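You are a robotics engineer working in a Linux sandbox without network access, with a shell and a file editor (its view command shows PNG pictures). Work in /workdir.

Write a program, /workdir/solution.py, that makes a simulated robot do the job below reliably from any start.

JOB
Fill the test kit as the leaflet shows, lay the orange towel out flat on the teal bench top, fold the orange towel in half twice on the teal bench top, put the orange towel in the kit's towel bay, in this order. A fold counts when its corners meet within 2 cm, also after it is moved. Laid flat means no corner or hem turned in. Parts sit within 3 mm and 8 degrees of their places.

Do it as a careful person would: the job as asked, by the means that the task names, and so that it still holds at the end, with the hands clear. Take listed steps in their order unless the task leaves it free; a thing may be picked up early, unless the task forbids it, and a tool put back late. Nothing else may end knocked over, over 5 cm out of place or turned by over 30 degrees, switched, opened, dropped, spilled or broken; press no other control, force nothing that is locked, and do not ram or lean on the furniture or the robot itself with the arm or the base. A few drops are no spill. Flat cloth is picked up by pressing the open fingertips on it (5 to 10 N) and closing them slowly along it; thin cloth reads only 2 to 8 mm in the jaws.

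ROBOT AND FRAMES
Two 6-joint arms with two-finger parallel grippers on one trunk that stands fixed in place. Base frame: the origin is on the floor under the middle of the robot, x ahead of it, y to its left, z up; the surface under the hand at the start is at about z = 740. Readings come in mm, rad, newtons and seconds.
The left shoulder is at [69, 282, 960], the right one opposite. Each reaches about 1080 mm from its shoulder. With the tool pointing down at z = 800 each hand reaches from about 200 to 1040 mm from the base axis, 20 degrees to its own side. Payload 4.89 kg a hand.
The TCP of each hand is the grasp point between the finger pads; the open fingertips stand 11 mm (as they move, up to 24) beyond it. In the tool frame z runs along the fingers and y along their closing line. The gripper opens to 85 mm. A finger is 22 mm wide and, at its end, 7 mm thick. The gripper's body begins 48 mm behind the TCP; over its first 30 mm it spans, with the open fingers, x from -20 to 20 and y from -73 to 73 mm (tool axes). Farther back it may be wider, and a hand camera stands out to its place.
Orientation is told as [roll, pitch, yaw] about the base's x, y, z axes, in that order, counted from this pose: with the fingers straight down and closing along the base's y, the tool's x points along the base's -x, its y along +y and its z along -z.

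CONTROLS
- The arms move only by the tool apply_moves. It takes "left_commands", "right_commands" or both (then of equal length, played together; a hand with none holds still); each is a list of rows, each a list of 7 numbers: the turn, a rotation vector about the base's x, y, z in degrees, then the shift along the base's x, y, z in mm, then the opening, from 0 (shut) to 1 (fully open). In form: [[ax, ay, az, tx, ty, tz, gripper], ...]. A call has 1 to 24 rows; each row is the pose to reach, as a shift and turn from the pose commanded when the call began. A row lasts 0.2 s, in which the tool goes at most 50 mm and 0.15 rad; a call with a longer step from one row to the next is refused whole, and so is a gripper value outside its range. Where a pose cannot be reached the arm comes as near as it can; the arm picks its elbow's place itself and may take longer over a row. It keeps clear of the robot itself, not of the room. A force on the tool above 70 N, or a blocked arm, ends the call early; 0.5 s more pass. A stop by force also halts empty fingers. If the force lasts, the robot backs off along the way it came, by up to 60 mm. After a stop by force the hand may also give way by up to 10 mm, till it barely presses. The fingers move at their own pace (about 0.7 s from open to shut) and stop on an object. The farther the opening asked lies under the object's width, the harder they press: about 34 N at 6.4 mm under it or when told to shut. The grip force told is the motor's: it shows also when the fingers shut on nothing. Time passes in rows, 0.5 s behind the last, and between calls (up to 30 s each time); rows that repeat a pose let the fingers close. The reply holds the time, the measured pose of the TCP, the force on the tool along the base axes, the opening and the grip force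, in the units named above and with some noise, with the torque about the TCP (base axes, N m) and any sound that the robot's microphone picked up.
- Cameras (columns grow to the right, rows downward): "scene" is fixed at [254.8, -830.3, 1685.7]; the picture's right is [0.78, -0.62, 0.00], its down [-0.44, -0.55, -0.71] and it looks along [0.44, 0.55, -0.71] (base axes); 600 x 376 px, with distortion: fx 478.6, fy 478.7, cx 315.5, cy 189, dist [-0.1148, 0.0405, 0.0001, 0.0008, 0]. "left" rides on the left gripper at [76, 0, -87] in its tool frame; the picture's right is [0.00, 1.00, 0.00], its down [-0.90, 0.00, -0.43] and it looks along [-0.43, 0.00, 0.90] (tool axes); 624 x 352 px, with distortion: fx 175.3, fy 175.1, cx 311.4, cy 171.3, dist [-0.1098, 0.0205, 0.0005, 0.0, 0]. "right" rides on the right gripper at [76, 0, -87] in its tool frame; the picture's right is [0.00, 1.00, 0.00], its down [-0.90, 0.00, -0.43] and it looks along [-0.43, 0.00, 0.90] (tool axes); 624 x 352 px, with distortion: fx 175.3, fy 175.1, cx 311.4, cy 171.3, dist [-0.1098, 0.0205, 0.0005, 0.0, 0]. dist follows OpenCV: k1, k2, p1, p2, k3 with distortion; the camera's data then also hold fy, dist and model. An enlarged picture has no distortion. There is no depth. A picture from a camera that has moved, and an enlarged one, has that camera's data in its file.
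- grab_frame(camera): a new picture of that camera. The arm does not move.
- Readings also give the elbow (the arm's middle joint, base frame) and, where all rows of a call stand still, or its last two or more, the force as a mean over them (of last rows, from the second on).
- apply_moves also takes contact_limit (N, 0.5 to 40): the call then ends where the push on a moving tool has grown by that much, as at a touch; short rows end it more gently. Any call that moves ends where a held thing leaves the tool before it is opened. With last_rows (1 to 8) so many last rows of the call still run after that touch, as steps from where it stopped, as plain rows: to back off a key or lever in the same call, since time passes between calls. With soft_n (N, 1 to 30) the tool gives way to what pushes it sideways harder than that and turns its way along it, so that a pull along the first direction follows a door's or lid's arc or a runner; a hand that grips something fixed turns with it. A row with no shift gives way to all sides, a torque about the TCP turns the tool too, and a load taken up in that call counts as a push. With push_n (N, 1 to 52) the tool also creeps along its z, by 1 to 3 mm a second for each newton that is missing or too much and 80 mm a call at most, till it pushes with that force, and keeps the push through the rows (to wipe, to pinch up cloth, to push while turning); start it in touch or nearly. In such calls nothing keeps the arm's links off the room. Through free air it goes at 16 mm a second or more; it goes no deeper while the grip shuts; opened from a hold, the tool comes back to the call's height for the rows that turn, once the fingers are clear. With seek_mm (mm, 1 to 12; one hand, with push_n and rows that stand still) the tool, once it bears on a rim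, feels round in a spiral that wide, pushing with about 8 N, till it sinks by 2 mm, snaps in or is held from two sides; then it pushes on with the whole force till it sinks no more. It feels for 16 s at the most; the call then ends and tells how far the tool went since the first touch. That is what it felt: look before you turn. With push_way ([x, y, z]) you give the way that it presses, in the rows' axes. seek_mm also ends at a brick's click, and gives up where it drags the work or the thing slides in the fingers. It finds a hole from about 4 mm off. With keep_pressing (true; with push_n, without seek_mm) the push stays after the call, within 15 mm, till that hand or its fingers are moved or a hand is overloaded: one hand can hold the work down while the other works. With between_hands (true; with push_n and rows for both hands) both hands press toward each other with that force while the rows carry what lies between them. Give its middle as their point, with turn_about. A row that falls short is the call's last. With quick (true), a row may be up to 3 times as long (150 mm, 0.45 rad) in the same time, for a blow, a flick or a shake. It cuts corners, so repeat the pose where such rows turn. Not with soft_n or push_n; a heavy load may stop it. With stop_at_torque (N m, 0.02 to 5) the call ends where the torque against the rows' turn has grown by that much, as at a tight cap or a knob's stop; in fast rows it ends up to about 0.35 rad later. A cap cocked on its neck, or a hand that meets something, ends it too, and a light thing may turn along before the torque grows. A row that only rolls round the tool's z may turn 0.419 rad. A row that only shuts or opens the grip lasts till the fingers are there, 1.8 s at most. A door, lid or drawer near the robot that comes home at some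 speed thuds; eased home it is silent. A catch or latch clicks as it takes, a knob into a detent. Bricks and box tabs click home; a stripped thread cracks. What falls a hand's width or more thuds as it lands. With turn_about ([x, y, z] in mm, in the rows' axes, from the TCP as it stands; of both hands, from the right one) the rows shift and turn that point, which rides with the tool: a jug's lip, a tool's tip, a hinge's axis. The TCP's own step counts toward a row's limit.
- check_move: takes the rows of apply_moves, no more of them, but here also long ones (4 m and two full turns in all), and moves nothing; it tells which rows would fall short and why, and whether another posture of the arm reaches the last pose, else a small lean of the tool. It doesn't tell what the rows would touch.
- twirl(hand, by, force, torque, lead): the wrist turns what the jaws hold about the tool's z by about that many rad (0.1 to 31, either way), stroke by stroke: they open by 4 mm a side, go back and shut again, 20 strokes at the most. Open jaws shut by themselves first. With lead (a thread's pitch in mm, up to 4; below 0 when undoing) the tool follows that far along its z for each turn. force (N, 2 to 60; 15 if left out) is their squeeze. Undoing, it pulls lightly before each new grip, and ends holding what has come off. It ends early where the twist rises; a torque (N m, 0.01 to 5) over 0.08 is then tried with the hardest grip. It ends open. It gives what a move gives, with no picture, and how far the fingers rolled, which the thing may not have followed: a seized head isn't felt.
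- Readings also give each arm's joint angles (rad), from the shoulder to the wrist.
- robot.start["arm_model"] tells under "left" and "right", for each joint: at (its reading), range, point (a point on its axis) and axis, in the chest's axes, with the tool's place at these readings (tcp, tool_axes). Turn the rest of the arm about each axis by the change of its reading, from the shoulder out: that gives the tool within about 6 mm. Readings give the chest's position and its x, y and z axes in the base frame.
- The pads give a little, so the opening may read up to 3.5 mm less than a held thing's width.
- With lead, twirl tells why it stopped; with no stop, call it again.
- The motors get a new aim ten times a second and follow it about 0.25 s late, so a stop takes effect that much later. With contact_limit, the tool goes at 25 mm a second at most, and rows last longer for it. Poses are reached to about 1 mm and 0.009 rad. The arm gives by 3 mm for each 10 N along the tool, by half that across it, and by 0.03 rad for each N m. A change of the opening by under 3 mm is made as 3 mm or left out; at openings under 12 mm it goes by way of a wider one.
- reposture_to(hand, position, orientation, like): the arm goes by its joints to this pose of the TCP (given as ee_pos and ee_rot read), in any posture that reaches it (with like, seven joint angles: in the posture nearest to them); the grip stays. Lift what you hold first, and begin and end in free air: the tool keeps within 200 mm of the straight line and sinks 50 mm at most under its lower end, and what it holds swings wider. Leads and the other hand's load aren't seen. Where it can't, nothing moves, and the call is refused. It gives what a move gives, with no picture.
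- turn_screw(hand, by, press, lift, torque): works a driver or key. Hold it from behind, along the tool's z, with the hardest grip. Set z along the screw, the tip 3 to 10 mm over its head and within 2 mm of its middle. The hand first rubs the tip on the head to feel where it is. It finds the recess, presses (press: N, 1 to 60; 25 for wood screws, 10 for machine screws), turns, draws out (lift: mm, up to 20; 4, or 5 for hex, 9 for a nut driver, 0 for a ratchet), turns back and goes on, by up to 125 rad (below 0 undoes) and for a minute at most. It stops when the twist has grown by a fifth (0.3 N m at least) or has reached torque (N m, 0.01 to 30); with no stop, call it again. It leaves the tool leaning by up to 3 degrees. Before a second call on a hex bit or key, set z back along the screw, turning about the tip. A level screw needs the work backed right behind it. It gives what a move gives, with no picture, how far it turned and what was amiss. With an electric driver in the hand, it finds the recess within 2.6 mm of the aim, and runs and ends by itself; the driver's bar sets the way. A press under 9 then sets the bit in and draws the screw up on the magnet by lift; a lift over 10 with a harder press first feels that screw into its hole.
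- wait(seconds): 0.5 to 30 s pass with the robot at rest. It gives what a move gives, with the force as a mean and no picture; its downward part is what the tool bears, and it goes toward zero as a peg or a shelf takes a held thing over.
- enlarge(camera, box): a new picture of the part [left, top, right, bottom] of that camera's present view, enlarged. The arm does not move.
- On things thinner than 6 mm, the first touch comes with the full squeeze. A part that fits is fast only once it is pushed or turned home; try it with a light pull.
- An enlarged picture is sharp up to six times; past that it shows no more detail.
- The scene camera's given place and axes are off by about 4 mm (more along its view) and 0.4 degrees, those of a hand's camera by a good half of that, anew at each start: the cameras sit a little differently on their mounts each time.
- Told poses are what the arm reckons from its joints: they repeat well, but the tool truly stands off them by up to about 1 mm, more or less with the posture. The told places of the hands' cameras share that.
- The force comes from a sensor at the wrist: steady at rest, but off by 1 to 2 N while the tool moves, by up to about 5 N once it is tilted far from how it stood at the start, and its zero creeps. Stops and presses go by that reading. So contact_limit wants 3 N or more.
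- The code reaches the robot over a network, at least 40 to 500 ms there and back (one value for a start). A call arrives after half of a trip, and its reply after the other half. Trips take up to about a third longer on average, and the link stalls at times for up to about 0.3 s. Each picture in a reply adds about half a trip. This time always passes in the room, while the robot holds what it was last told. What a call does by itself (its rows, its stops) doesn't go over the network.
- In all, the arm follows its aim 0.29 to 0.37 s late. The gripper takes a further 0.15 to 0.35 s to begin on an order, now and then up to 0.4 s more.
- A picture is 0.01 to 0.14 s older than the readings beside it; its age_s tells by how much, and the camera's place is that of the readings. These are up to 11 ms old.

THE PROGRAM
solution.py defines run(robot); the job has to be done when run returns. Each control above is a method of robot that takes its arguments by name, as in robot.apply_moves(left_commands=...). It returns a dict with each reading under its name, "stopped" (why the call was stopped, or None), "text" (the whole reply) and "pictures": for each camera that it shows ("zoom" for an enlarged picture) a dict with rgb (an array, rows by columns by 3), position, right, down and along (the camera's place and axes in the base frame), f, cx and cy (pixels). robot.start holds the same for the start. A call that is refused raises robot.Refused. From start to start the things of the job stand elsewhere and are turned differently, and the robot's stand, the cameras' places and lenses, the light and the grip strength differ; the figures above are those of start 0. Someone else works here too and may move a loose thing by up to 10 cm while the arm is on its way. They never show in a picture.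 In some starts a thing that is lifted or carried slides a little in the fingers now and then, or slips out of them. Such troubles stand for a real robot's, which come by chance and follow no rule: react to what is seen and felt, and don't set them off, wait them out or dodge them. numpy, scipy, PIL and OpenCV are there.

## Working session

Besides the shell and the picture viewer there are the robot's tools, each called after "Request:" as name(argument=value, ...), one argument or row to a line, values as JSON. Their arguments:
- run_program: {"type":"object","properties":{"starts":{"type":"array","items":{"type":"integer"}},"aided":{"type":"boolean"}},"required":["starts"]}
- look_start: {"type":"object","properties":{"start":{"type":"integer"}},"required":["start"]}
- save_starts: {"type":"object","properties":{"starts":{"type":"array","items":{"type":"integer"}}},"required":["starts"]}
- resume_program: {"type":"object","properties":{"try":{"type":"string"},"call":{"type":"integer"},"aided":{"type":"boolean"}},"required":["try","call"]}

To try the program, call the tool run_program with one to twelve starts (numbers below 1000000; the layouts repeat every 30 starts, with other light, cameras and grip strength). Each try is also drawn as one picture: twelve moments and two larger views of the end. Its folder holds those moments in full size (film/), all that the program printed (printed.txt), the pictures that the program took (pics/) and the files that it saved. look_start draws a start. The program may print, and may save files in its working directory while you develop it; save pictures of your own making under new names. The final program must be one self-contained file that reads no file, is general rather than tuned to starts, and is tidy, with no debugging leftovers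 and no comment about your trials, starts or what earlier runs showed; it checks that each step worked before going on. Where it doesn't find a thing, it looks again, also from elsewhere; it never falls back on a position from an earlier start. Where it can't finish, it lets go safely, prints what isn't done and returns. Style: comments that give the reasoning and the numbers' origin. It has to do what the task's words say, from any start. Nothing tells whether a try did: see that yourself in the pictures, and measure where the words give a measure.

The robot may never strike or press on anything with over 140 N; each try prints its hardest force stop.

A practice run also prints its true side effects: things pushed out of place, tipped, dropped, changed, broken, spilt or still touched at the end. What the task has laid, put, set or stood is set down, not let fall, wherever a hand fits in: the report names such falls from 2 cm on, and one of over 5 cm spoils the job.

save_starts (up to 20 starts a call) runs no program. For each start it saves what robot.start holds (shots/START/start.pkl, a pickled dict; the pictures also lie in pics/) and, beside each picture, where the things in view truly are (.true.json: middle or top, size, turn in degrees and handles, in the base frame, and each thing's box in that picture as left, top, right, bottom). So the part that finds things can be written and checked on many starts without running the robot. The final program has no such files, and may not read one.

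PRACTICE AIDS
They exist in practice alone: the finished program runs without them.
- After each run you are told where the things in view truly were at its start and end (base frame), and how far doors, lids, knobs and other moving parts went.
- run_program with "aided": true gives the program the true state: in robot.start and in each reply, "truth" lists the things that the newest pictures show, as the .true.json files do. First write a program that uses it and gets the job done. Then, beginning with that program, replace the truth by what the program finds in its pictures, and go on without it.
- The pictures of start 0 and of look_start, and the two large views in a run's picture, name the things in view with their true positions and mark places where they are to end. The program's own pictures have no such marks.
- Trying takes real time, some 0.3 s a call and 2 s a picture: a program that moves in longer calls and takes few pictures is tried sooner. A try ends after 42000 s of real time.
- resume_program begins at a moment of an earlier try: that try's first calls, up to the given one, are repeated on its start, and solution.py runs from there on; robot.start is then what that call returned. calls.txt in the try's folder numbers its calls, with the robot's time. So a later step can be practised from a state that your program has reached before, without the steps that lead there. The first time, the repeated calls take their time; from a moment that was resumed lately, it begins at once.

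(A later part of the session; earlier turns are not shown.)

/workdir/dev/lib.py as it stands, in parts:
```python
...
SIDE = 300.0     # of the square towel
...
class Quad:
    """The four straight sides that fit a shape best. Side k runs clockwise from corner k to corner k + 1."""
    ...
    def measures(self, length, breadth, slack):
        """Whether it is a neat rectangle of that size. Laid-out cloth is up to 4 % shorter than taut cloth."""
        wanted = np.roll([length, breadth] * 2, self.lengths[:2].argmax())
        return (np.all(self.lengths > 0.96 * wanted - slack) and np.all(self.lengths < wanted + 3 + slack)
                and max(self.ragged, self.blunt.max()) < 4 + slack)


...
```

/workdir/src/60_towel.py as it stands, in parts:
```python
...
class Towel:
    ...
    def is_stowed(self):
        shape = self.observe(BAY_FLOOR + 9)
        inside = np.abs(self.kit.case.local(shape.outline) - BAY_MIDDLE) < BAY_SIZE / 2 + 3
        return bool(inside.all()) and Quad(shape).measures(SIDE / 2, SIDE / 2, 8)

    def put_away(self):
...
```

```bash
cd /workdir; cat src/40_kit.py; cat dev/harness.py dev/x13.py dev/x17.py
```

```text
# ---------------------------------------------------------------- filling the kit

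OVERLAP = 13.0     # parts are held by this much of their top, so the fingers stay above the case's rim
CAMERA_ARM = 76.0  # the camera rides this far behind the TCP
# Places to search from. From the first the camera takes in most of what the right hand can reach.
LOOKOUTS = [(540, -250, 1130), (450, -420, 1130), (650, -330, 1180), (540, -50, 1130)]


def finger_room(place, yaw, opening, obstacles):
    """Least gap between the two fingers (22 mm wide, 7 thick) and the obstacles, given as rows of (x, y, radius)."""
    obstacles = np.reshape(obstacles, (-1, 3))
    along, across = np.abs(turned(obstacles[:, :2] - place, -yaw)).T
    gaps = np.hypot(np.maximum(along - 11, 0), np.maximum(np.abs(across - opening / 2 - 3.5) - 3.5, 0))
    return (gaps - obstacles[:, 2]).min(initial=99.0)


class Kit:
    """The right hand fills the case, pocket by pocket."""

    def __init__(self, arms, eyes):
        self.arms, self.eyes = arms, eyes
        self.case = None
        self.loose, self.misses = [], []     # parts seen on the bench, and those that did not bear a closer look
        self.empty = list(range(len(POCKETS)))

    def go(self, *goals, **settings):
        return self.arms.move(right=list(goals), **settings)

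    def look(self, box):
        return self.eyes.look("right", box)

    def rise_to(self, position, opening=FULL_OPENING):
        """Up first where the hand is low, so that it never sweeps over the parts or into the leaflet."""
        position = np.array(position, float)
        while spare_reach("right", position) < 10:
            position -= (8, 8, 0)
        self.go((self.arms.above("right", 880), None, None), (position, facing(), opening))

    def belonging(self, number):
        kind, place, _ = POCKETS[number]
        return Part(kind, self.case.point(place), POCKET_FLOOR)

    def seated(self):
        return [self.belonging(n) for n in range(len(POCKETS)) if n not in self.empty]

    # ------------------------------------------------------------ finding things

    def locate_case(self, opening=FULL_OPENING):
        overhead = [at(self.case.point((CAMERA_ARM + 10, 0)), 1000)] if self.case else []
        for lookout in overhead + LOOKOUTS:
            self.rise_to(lookout, opening)
            view = self.look(WIDE)
            case = find_case(view)
            if case is None:
                continue
            self.case = refine_case(view, case, self.empty)[0] if len(self.empty) > 2 else case
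            if len(self.empty) <= 2:
                # Too few rims are left to go by, so the outer dials stand in for them.
                red, blue = (measure_part(view, self.belonging(n)) for n in (0, 2))
                if red and blue:
                    self.case = Case((red.place + blue.place) / 2, angle_of(blue.place - red.place) - 90)
            return view
        raise Unfinished("the kit's case is not to be seen")

    def calibrate(self):
        for _ in range(3):
            views = [self.locate_case()]
            middle = at(self.case.point((-28, 0)), FOAM + 110)
            self.go((middle, facing(-60), None))
            for yaw in (-90, 90):
                self.go((None, facing(yaw), None))
                views.append(self.look([152, 50, 472, 230]))
            mount, case, error = fit_mount(views, self.case)
            # The views disagree when the case was moved between them.
            if error < 0.35 and np.abs(mount[:3]).max() < 9:
                self.eyes.mount["right"], self.case = mount, case
                return
        raise Unfinished("the views of the case do not agree")

    def on_bench(self, view, low, high):
        return [p for p in spot_parts(view, low, high, self.case, self.seated())
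                if p.base == BENCH and spare_reach("right", at(p.place, BENCH + 105)) > -10]

    def candidates(self, kind):
        return [p for p in self.loose if (p.kind == kind or p.kind in alike(kind) and not p.measured)
                and not any(p.kind in alike(q.kind) and np.linalg.norm(p.place - q.place) < 15 for q in self.misses)]

    def survey(self, kind):
        """Lists the loose parts, looking from several places until one of that kind shows."""
        for again in (False, True):
            if again:
                self.clear_case()
                self.misses = []
            for offset in ((150, 290), (230, 180), (120, 460), (150, 0), (40, 290)):
                self.rise_to(at(self.case.origin + offset, 1130))
                view = self.look([142, 0, 482, 202] if offset == (150, 290) else WIDE)
                self.loose = self.on_bench(view, view.place[:2] - (220, 480), view.place[:2] + (320, 480))
                if self.candidates(kind):
                    return
        raise Unfinished(f"no {kind} part is to be seen on the bench")

    def approach(self, kind):
        """Hovers over a loose part of that kind and measures it there, since it may have been moved.
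        None if what is there is something else, or had to be stood up first."""
        if not self.candidates(kind):
            self.survey(kind)
        rough = min(self.candidates(kind), key=lambda p: (p.kind != kind, np.linalg.norm(p.place - self.case.origin)))
        self.go((self.arms.above("right", BENCH + 100), None, None),
                (at(rough.place, BENCH + 105), facing(np.clip(self.arms.yaw("right"), -50, 50)), rough.width + 12))
        view = self.look(CLOSE)
        near = self.on_bench(view, rough.place - 130, rough.place + 130)
        found = min((p for p in near if p.kind in alike(kind)), key=lambda p: np.linalg.norm(p.place - rough.place),
                    default=None)
        if found is None:
            self.loose, self.misses = [], self.misses + [rough]
            return None
        self.loose.remove(rough)
        self.loose += [p for p in near if all(np.linalg.norm(p.place - q.place) > 15 for q in self.loose)]
        if np.linalg.norm(found.place - rough.place) > 25:
            return None
        self.loose = [p for p in self.loose if np.linalg.norm(p.place - found.place) > 12]
        part = measure_part(view, found)
        if part is None:
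            self.misses.append(found)
            self.stand_up(found)
            return None
        part.measured = True
        self.loose.append(part)
        return part if part.kind == kind else None

    # ------------------------------------------------------------ taking and placing

    def obstacles(self, part, walls=True):
        others = [(*p.place, p.radius) for p in self.loose + self.seated() if np.linalg.norm(p.place - part.place) > 12]
        return others + (self.case.walls().tolist() if walls else [])

    def choose_yaws(self, part, number):
        """Wrist angles for taking the part and for setting it in, such that it ends turned as the leaflet shows."""
        obstacles, seated = self.obstacles(part), [(*p.place, p.width / 2) for p in self.seated()]
        pocket = self.belonging(number).place
        yaws = np.arange(-120, 121, 2.0)
        taking = np.array([min(finger_room(part.place, y, part.width + 12, obstacles), 8) for y in yaws])
        setting = np.array([min(finger_room(pocket, y, part.width + 7, seated), 5) for y in yaws])
        # Room for the fingers comes first, then the part's turn, then the least turning of the wrist. Beside
        # the leaflet, the gripper's wide side and the camera are kept from pointing at it.
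        far = part.place[0] - self.case.origin[0] > 220
        cost = (np.abs(yaws - self.arms.yaw("right")) + 2 * far * np.maximum(np.abs(yaws) - 50, 0) - 150 * taking)
        cost = cost[:, None] - 150 * setting + np.abs(yaws - yaws[:, None]) + 0.3 * np.abs(yaws)
        if part.turn is not None:
            goal, period = (NEEDLE_ANGLE, 360) if part.kind in GAUGES else (HEXAGON_ANGLE, 60)
            miss = np.abs(wrapped(part.turn + yaws - yaws[:, None] - goal - self.case.yaw, period))
            cost = cost + np.minimum(100 * np.maximum(miss - 1, 0), 900)
        take, put = np.unravel_index(cost.argmin(), cost.shape)
        return yaws[take], yaws[put]

    def take(self, part, yaw):
        """Grips the part and returns the TCP's height over its foot, or None if it was not gripped."""
        hold = part.height - OVERLAP + tip_length(part.width)
        over = at(part.place, part.base + hold + OVERLAP + 9)
        legs = [(None, facing(yaw), None)] if abs(yaw - self.arms.yaw("right")) > 20 else []
        self.go(*legs, (over, facing(yaw), part.width + 12))
        blocked = self.go((at(part.place, part.base + hold), None, None), options={"contact_limit": 5})
        if not blocked:
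            self.arms.grip(right=0)
            if abs(self.arms.width("right") - part.width) < 2.5:
                return hold
        self.release(part.width + 14, part.base + 105)
        return None

    def holding(self, width):
        return self.arms.width("right") > width - 4

    def aim_at_pocket(self, part, number, yaw, hold):
        """Carries the part to the case and measures the pocket's place there; False if the part is lost."""
        # The seated parts stand up to 48 mm over the bench, and a part may slide down a little in the fingers.
        height = BENCH + 56 + hold
        for _ in range(3):
            # Stopping short of the pocket keeps the part out of the camera's line to it.
            post = self.belonging(number).place + heading(yaw) * (POCKETS[number][2] + part.radius + 12)
            self.go((self.arms.above("right", height), None, None), (at(post, height), facing(yaw), None), step=36)
            if not self.holding(part.width):
                return False
            view = self.look([187, 50, 437, 236])
            case, shares = refine_case(view, self.case, self.empty)
            if shares[number] > 0.6:
                self.case = case
                return True
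            self.locate_case(opening=None)
        # Something covers the pocket; the hand has to be free to clear it.
        if self.holding(part.width):
            self.set_aside(part.width, self.clear_spot(opening=None)[0], 0.0, hold)
        return False

    def insert(self, part, number, hold):
        """Lowers the held part into its pocket and lets go; True if it is then seen to sit there."""
        def proud():
            return self.arms.position("right")[2] - hold - POCKET_FLOOR

        pocket = self.belonging(number).place
        self.go((at(pocket, self.arms.aim["right"][0][2]), None, None), (at(pocket, FOAM + hold + 9), None, None))
        if self.holding(part.width):
            # The arm stops up to a millimetre off its aim, more than the pocket allows; the way down makes up for it.
            miss = (self.arms.aim["right"][0] - self.arms.position("right"))[:2]
            stopped = self.go((at(pocket + miss, POCKET_FLOOR + hold - 3), None, None), step=4,
                              options={"contact_limit": 4})
            # Mostly the part has only grazed the wall. Feeling round drags the light case, so it comes last.
            for options, enough in (({"push_n": 6}, 3), ({"push_n": 6, "seek_mm": 4}, 8)):
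                if stopped and proud() > enough and self.holding(part.width):
                    self.go(*[(None, None, None)] * 4, options=options)
        place = self.arms.position("right")[:2]
        self.release(part.width + 7, POCKET_FLOOR + 100)
        # The camera looks at a slant, so a part left on the foam shows its top 6 mm off its place.
        seen = measure_part(self.look(CLOSE), Part(part.kind, place, POCKET_FLOOR))
        return seen is not None and np.linalg.norm(seen.place - place) < 3.5

    def release(self, opening, height):
        self.arms.grip(right=min(opening, FULL_OPENING))
        self.go((self.arms.above("right", height), None, None))

    # ------------------------------------------------------------ parts that have fallen

    def clear_spot(self, opening=FULL_OPENING):
        """A place and a heading with bare bench all along it, where the tool can lean over both ways."""
        self.rise_to(at(self.case.origin + (110, 270), 1100), opening)
        plan = Plan(self.look(WIDE), self.case.origin + (-140, 0), self.case.origin + (280, 600), BENCH, 3.0)
        bare = ndimage.distance_transform_edt(coloured(plan.rgb, "teal") & plan.seen) * plan.grain

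        def merit(spot, way):
            line = spot + np.arange(-150, 131, 10)[:, None] * heading(way)
            reach = min(spare_reach("right", at(spot, BENCH + 90), tilted(way, lean) @ TOOL_DOWN) for lean in (50, -40))
            return (min(plan.sample(bare, line).min(), 40) + min(plan.sample(bare, spot[None])[0], 55)
                    + min(reach - 20, 0) - 0.02 * np.linalg.norm(spot - self.case.origin - (50, 280)))

        spots = [self.case.origin + (x, y) for x in range(-20, 170, 15) for y in range(190, 400, 15)]
        return max(((spot, way) for spot in spots for way in (90, 60, 115, -90, -60, -115)), key=lambda c: merit(*c))

    def examine(self, rough):
        """From straight above, a part's place does not depend on the height that it has come to rest at."""
        for _ in range(2):
            self.go((self.arms.above("right", BENCH + 110), None, None),
                    (at(rough.place + CAMERA_ARM * heading(-90), BENCH + 130), facing(-90), 40))
            view = self.look(MIDDLE)
            part = examine_part(view, rough, self.seated())
            if part is None:
                return None
            part.base = self.case.floor(part.place)
            if np.linalg.norm(part.place - rough.place) < 15:
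                break
            rough = part
        if part.tilt != 0 or part.base != BENCH:
            self.loose = self.on_bench(view, part.place - 110, part.place + 110)
        return part

    def set_aside(self, width, spot, yaw, height):
        """Sets what is held down on the bench, which it touches when the TCP is about that high over it."""
        self.go((self.arms.above("right", BENCH + height + 65), None, None),
                (at(spot, BENCH + height + 65), facing(yaw), None), step=30)
        if self.holding(width):
            self.go((at(spot, BENCH + height + 26), None, None))
            self.go((at(spot, BENCH + height - 24), None, None), step=4, options={"contact_limit": 3})
        self.release(width + 12, BENCH + 110)

    def feel_top(self, part):
        """The height of the part's top, felt with the shut fingers; None if they meet nothing."""
        self.go((at(part.place, BENCH + 125), None, 0))
        touched = self.go((at(part.place, part.base + 10 + tip_length(0)), None, None), step=5, options={"contact_limit": 3})
        top = self.arms.position("right")[2] - tip_length(0)
        self.go((self.arms.above("right", BENCH + 125), None, None))
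        return top if touched else None

    def fetch(self, part, spot, way, failed):
        """Takes a part from above, as it lies, to the spot, with its top end toward way. False if it was not
        gripped; failed gathers the wrist angles at which that happened."""
        # The fingertips go down to this level, and the part then hangs about so far under them.
        level, hang, across = part.base + 4, 4, 2 * part.radius
        if part.tilt is None:
            top = self.feel_top(part)
            if top is None:
                return False
            level, hang, across = max(top - OVERLAP, level), 27, np.hypot(across, part.height)
        grips = [(yaw, across, 0) for yaw in range(-90, 91, 10)]
        if part.tilt == 90:
            grips = [(wrapped(part.turn + 90 * k), part.height if k % 2 else across, k % 2) for k in range(4)]
        # The walls stand only 4 mm over the foam.
        obstacles = self.obstacles(part, walls=level < FOAM + 4)

        def merit(yaw, width, by_its_ends):
            return (min(finger_room(part.place, yaw, width + 11, obstacles), 4) - 3 * by_its_ends - abs(yaw) / 200
                    - 9 * sum(abs(wrapped(yaw - other, 180)) < 25 for other in failed))

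        yaw, width, _ = max((grip for grip in grips if abs(grip[0]) <= 125), key=lambda grip: merit(*grip))
        low = level + tip_length(width)
        self.go((at(part.place, BENCH + 125), facing(yaw), width + 11),
                (at(part.place, low + max(2 * part.radius, part.height) + 5), None, None))
        self.go((at(part.place, low), None, None), step=5, options={"contact_limit": 4})
        self.arms.grip(right=0)
        if not self.holding(min(part.width, part.height)):
            self.release(width + 11, BENCH + 110)
            failed.append(yaw)
            return False
        if part.tilt == 90:
            yaw = np.clip(wrapped(yaw + way - part.turn, 180 if part.kind in GAUGES else 360), -125, 125)
        self.set_aside(self.arms.width("right"), spot, yaw, hang + tip_length(width))
        return True

    def quarter_turn(self, part, way):
        """Grips the part with the tool leaning 50 degrees toward way and sets it down leaning 40 degrees back,
        so that the end that pointed toward way ends on top. The camera is on the low side at the lesser lean."""
        def pose(point, height, lean, opening=None):
            axes = tilted(way, lean) @ facing(way)
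            return at(point, BENCH + height) + axes[:, 2] * (depth - tip_length(part.width)), axes, opening

        # At that lean a pad's corner stands 9 mm lower than its middle. Small parts are taken 21 mm from their foot.
        depth, ahead = (8, 0) if part.kind in GAUGES else (0, 21 - part.height / 2)
        before, after = max(0.87 * part.radius, 10), part.height / 2 + ahead
        if part.kind in GAUGES or part.tilt == 180:
            before, after = (part.radius, part.height / 2)[::1 if part.tilt == 90 else -1]
        point, opening = part.place + ahead * heading(way) * (part.tilt == 90), 2 * part.radius + 12
        self.go((self.arms.above("right", BENCH + 120), facing(way), None), pose(point, 90, 50, opening),
                pose(point, before + 30, 50))
        self.go(pose(point, before, 50), step=5, options={"contact_limit": 4})
        self.arms.grip(right=0)
        if self.holding(part.width):
            # Turning about the grip, the part's foot sweeps down by up to 30 mm.
            self.go(pose(point, 48, 50), pose(point, 48, -40), pose(point, after + 12, -40), step=25)
            self.go(pose(point, after - 8, -40), step=3, options={"contact_limit": 3})
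        self.arms.grip(right=opening)
        self.go((self.arms.above("right", BENCH + 115), None, None), step=25)
        self.go((at(point, BENCH + 130), facing(way), None))

    def stand_up(self, part):
        """Makes a part that has toppled, or is astray in the case, stand upright on the bench."""
        spot, failed = None, []
        for _ in range(8):
            part = self.examine(part)
            if part is None or part.tilt == 0 and part.base == BENCH:
                break
            if spot is None:
                spot, way = self.clear_spot()
            # Which face of a gauge on its rim is the dial does not show; going on the same way brings it up in time.
            askew = wrapped(part.turn - way, 180 if part.kind in GAUGES else 360) if part.tilt == 90 else 0
            if part.tilt and np.linalg.norm(part.place - spot) < 30 and abs(askew) < 12:
                self.quarter_turn(part, way + askew)
            elif self.fetch(part, spot, way, failed):
                part, failed = Part(part.kind, spot), []
        if part is None or spot is not None:
            self.loose = []
        if part is not None and spot is not None:
            self.misses = []

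    def clear_case(self):
        """Checks the pockets that should be full, and takes out whatever lies loose in the case."""
        for _ in range(3):
            view = self.locate_case()
            self.empty = [n for n in range(len(POCKETS)) if n in self.empty or not shows_part(view, self.belonging(n))]
            strays = [p for p in spot_parts(view, self.case.origin - 150, self.case.origin + (280, 150), self.case,
                                            self.seated()) if p.base != BENCH]
            if not strays:
                return
            self.stand_up(strays[0])

    def fill(self):
        self.calibrate()
        for _ in range(4 * len(POCKETS)):
            number = self.empty[0]
            part = self.approach(POCKETS[number][0])
            if part is None:
                continue
            take_yaw, put_yaw = self.choose_yaws(part, number)
            hold = self.take(part, take_yaw)
            if hold is None:
                self.stand_up(part)
                continue
            self.loose.remove(part)
            seated = self.aim_at_pocket(part, number, put_yaw, hold) and self.insert(part, number, hold)
            if seated:
                self.empty.remove(number)
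            if not seated or not self.empty:
                self.clear_case()
                self.loose = []
            if not self.empty:
                return
        raise Unfinished("the kit is not full")
import time, pickle, traceback
T0=time.time()
LOG=open('log.txt','w')
np.set_printoptions(suppress=True,linewidth=200)
def log(*a): print(*a,file=LOG,flush=True)
NAMES=['blue test gauge', 'green test gauge', 'large test adapter', 'medium test adapter', 'red test gauge', 'small test adapter']
TABLE=np.array([[[508,44],[410,-153],[685,-119],[533,-139],[662,-26],[653,70]],[[652,85],[481,-119],[436,-20],[457,152],[544,-23],[346,92]],[[578,-77],[658,-162],[432,-47],[532,9],[707,-72],[604,123]],[[688,-179],[569,-178],[795,-163],[470,-295],[601,-274],[809,-110]],[[656,-119],[528,-83],[665,-196],[377,-83],[543,32],[368,-9]],[[538,10],[493,103],[639,-78],[649,118],[685,30],[793,110]],[[443,20],[623,-169],[527,-170],[568,85],[363,-100],[368,0]],[[627,0],[728,89],[414,-106],[604,115],[489,105],[430,124]],[[482,67],[659,-4],[665,105],[805,-203],[677,-151],[826,-16]],[[586,-121],[571,12],[497,-10],[500,-74],[691,-105],[705,8]],[[739,-122],[754,15],[570,-164],[523,-85],[649,-86],[582,-103]],[[337,-27],[566,-119],[515,-247],[331,-148],[481,24],[571,-254]],[[579,-103],[646,-204],[612,-289],[562,-300],[555,-189],[697,-76]],[[505,-143],[393,-1],[409,-241],[460,-4],[665,-7],[465,-61]],[[617,-20],[806,-93],[529,-43],[538,-102],[723,-100],[653,92]],[[536,-30],[625,-132],[766,-149],[547,-272],[540,-194],[592,-256]],[[645,37],[547,-166],[770,-78],[472,-148],[534,26],[637,-92]],[[618,-99],[466,-49],[625,121],[667,24],[719,-109],[697,-37]],[[388,-112],[548,-173],[657,47],[621,-192],[659,-105],[561,-33]],[[650,-148],[760,-87],[395,-49],[513,-36],[642,13],[597,88]],[[741,-88],[602,37],[566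,123],[511,-113],[580,-116],[441,-38]],[[493,3],[611,-31],[644,68],[708,-136],[784,40],[655,164]],[[451,51],[622,42],[581,139],[506,113],[417,-82],[546,-117]],[[717,43],[793,-233],[457,-136],[661,-104],[745,-140],[594,27]],[[478,-119],[703,-165],[335,-246],[360,-94],[634,53],[571,-114]],[[516,-34],[421,14],[669,67],[554,-136],[625,-67],[692,-116]],[[490,-236],[629,-215],[602,-49],[480,-32],[695,-2],[752,-232]],[[399,-154],[717,-213],[403,-291],[681,-104],[638,-20],[640,-180]],[[605,-159],[671,-67],[706,30],[495,-55],[712,-158],[566,59]],[[550,-109],[702,-125],[548,-26],[818,-73],[769,-219],[518,-220]]])
def layout(robot):
    seen={t['name']:t['centre'][:2] for t in robot.start.get('truth',[]) if t['name'] in NAMES}
    return int(np.argmax(sum((np.linalg.norm(TABLE[:,NAMES.index(n)]-p,axis=1)<6)*1 for n,p in seen.items())+np.zeros(30)))
def brief(x):
    if isinstance(x,np.ndarray): return x.round(1).tolist() if x.size<13 else '[..]'
    if isinstance(x,(float,np.floating)): return round(float(x),2)
    if isinstance(x,dict): return {k:brief(v) for k,v in x.items()}
    if isinstance(x,(list,tuple)): return [brief(v) for v in x]
    if type(x).__name__=='Hold': return brief(x.places),round(x.turn),brief(x.twists),x.openings
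    if isinstance(x,Part): return (x.kind,brief(x.place),brief(x.turn),x.tilt,x.base)
    if type(x).__name__=='Quad': return 'Q',x.lengths.round().tolist(),x.blunt.round(1).tolist(),round(float(x.ragged),1)
    if type(x).__name__=='Shape': return 'S',round(float(x.share),3),brief(x.middle),brief(Quad(x))
    if x is None or isinstance(x,(int,str,bool,np.bool_,np.integer)): return x
    return type(x).__name__
class Cap(Exception): pass
class Spy:
    def __init__(s,r):
        s.r=r; s.start=r.start; s.n=0; s.truth=r.start.get('truth',[]); s.shots=[]; s.eyes=None; s.tag=''; s.t=0; s.cap=1e9; s.realcap=1e9
    def __getattr__(s,k):
        f=getattr(s.r,k)
        if k=='Refused': return f
        def g(**a):
            s.n+=1; return f(**a)
        return g
    def towel(s):
        t=[t for t in s.truth if t['name']=='orange towel']
        return np.array(t[0]['own_corners'],float) if t else None
    def enlarge(s,**k):
        r=s.r.enlarge(**k); s.n+=1; s.truth=r.get('truth',[])
        t=[t for t in s.truth if t['name']=='orange towel']
        s.shots.append(dict(n=s.n,hand=k['camera'],tag=s.tag,truth=s.truth,mount=s.eyes.mount[k['camera']],t=s.t))
        pickle.dump(s.shots,open('shots.pkl','wb'))
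        log(f"  #{s.n} pic{len(s.shots)-1} {k['camera']}",*([np.array(t[0]['own_corners']).astype(int).tolist(),'open',t[0]['lies_open'],'top',t[0]['top_z']] if t else []))
        return r
    def apply_moves(s,**k):
        if s.t>s.cap or time.time()-T0>s.realcap: raise Cap()
        try: r=s.r.apply_moves(**k)
        except s.r.Refused as e: log('REFUSED',e,k); raise
        s.n+=1; s.t=r['t']
        hs=[h for h in HANDS if h+'_commands' in k]
        odd=[l for l in r['text'].splitlines() if any(w in l.lower() for w in ('short','sound','reach','slid','slip'))]
        log(f"  #{s.n} t{r['t']} r{time.time()-T0:.0f} n{len(k[hs[0]+'_commands'])}",*[f"{a}={b}" for a,b in k.items() if 'commands' not in a],
            *[f"{h[0].upper()}{r[h+'_ee_pos']} F{r[h+'_force']} w{r[h+'_grip_width']}" for h in hs],(r['stopped'] or '')[:110],' '.join(odd)[:200],*[np.array(t['own_corners']).astype(int).tolist() for t in r.get('truth',[]) if t['name']=='orange towel' and s.tag in('stow','take_edge','second_fold')])
        return r
SPY=None
def watch(cls,*names):
    for n in names:
        def make(n,f):
            def g(self,*a,**k):
                log(n,*[brief(x) for x in a],brief(k) or ''); old=SPY.tag; SPY.tag=n
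                r=f(self,*a,**k); SPY.tag=old
                if r is not None: log(n,'->',brief(r))
                return r
            setattr(cls,n,g)
        make(n,getattr(cls,n))
def rig(robot):
    global SPY
    SPY=Spy(robot); arms,eyes=Arms(SPY),Eyes(SPY); SPY.eyes=eyes
    return SPY,arms,eyes

def hook(robot):
    global SPY
    SPY=Spy(robot); init=Eyes.__init__
    def new(self,r): init(self,r); SPY.eyes=self
    Eyes.__init__=new
    return SPY
def kit_report(truth):
    T=[t for t in truth if t['name'].split()[-1] in('gauge','adapter','coupling')]
    return len(T),sum(t['foot_top_z'][0]==752 and t['tilt']<3 for t in T)
real_run=run
def gap_of(C):
    return round(float(max(np.linalg.norm(a-b) for a in C for b in C)))
def pair_gap(C):
    d=lambda i,j:np.linalg.norm(C[i]-C[j])
    return round(float(min(max(d(0,1),d(2,3)),max(d(0,3),d(1,2)))))
def towel_hooks(spy):
    ev=[]
    watch(Towel,'measure_bench','observe','spread','drag','pinch','set_down','wipe_corner','first_fold','slide','take_edge','pick_up','second_fold','stow','is_stowed','lay_flat')
    obs=Towel.observe
    def observe(self,*a):
        sh=obs(self,*a); C=spy.towel(); g=gap_of(C) if C is not None else -1
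        ev.append(f'{sh.share:.2f}'+(f'b{Quad(sh).blunt.max():.0f}' if sh.share>.9 else '')+(f'[g{g}]' if g<80 else f'[p{pair_gap(C)}]' if pair_gap(C)<50 and ev[-1] in('F1','P') else '')); return sh
    Towel.observe=observe
    for name,tag in (('first_fold','F1'),('second_fold','F2'),('stow','ST'),('slide','P'),('wipe_corner','W'),('drag','D')):
        def make(f,tag):
            def g(self,*a,**k):
                r=f(self,*a,**k); ev.append(tag+('x' if r is False or r is np.False_ else '')); return r
            return g
        setattr(Towel,name,make(getattr(Towel,name),tag))
    imp=Towel.improve
    def improve(self,*a,**k):
        if k.get('turn_over'): ev.append('FLIP')
        return imp(self,*a,**k)
    Towel.improve=improve
    return ev
def run(robot):
    spy=hook(robot); spy.cap=CAP; spy.realcap=REALCAP
    watch(Kit,'calibrate','survey','approach','take','aim_at_pocket','insert','locate_case','clear_spot','examine','set_aside','fetch','quarter_turn','stand_up','clear_case','feel_top')
    ev=towel_hooks(spy); fill=Kit.fill
    def filling(self):
        if robot.start['t']>50:
            self.empty=[]; self.locate_case(); self.eyes.mount['right']=RESUME_MOUNT
        else: fill(self)
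        ev.append(f'kit{kit_report(spy.truth)[1]}@{spy.t:.0f}')
    Kit.fill=filling
    try: real_run(spy)
    except Cap: print('cap')
    except Exception: log(traceback.format_exc()); print('ERR',traceback.format_exc()[-400:])
    print(*ev)
CAP,REALCAP=900,9000
RESUME_MOUNT=np.array([1.67101, -1.40676, -4.33003, 0.00018, 0.00012, -0.00169])
RESUME_MOUNT=np.array([0.8381,-0.30416,0.10736,0.00874,-0.00291,0.00533]); CAP=1300
```

```bash
cd /workdir; cat dev/sub.py dev/build.py; python3 - <<'E'
import re
p='src/60_towel.py'; s=open(p).read()
old='''        return bool(inside.all()) and Quad(shape).measures(SIDE / 2, SIDE / 2, 8)
'''
new='''        # A lower layer that has buckled shows only as a dent in a side.
        quad = Quad(shape)
        return bool(inside.all()) and quad.measures(SIDE / 2, SIDE / 2, 8) and quad.ragged < 6
'''
assert old in s
open(p,'w').write(s.replace(old,new))
E
python3 dev/build.py dev/harness.py dev/x13.py dev/x17.py; python3 dev/mock2.py | tail -5; python3 dev/mock3.py | tail -5
```

```text
def sub(p,*pairs):
    s=open(p).read()
    for a,b in pairs:
        assert s.count(a)==1,(p,a,s.count(a)); s=s.replace(a,b)
    open(p,'w').write(s)
import glob,sys
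src=''.join(open(f).read() for f in sorted(glob.glob('/workdir/src/*.py')))
open('/workdir/dev/lib.py','w').write(src)
for f in sys.argv[1:]: src+='\n\n'+open(f).read()
open('/workdir/solution.py','w').write(src)
compile(src,'solution.py','exec')
LOW left [445.25038092 427.14935266 746.22623911]
LOW left [430.20327865 607.09714069 745.23339327]
Done: the kit is full, and the towel lies folded in its bay.
kit0@2 0.97b1[g0] F1 0.50[g0] P 0.50[g0] F2 0.26[g0] P 0.25[g0] ST 0.24[g0]
mock time 144 state 5
Not done: the towel does not lie flat. Pockets still empty: red, green, blue, large, medium, small, coupling, coupling, coupling. The towel is not stowed.
kit0@2 0.95b27 W 0.96b27 FLIP 0.95b27 W 0.95b26 W 0.95b27 FLIP 0.95b27 W 0.95b26 W 0.96b27 FLIP 0.95b27 W 0.95b27 W 0.96b27 FLIP 0.95b27 W 0.95b26 W 0.95b27 FLIP 0.95b27 W 0.95b27 W 0.96b27 FLIP 0.95b27 W 0.95b26 W 0.96b27 FLIP 0.95b27 W 0.95b26 W 0.95b27 FLIP 0.95b27 W 0.95b27 W 0.96b27 FLIP 0.95b27 W 0.95b26 W 0.95b26 FLIP 0.95b27 W
mock time 505 state 0
```

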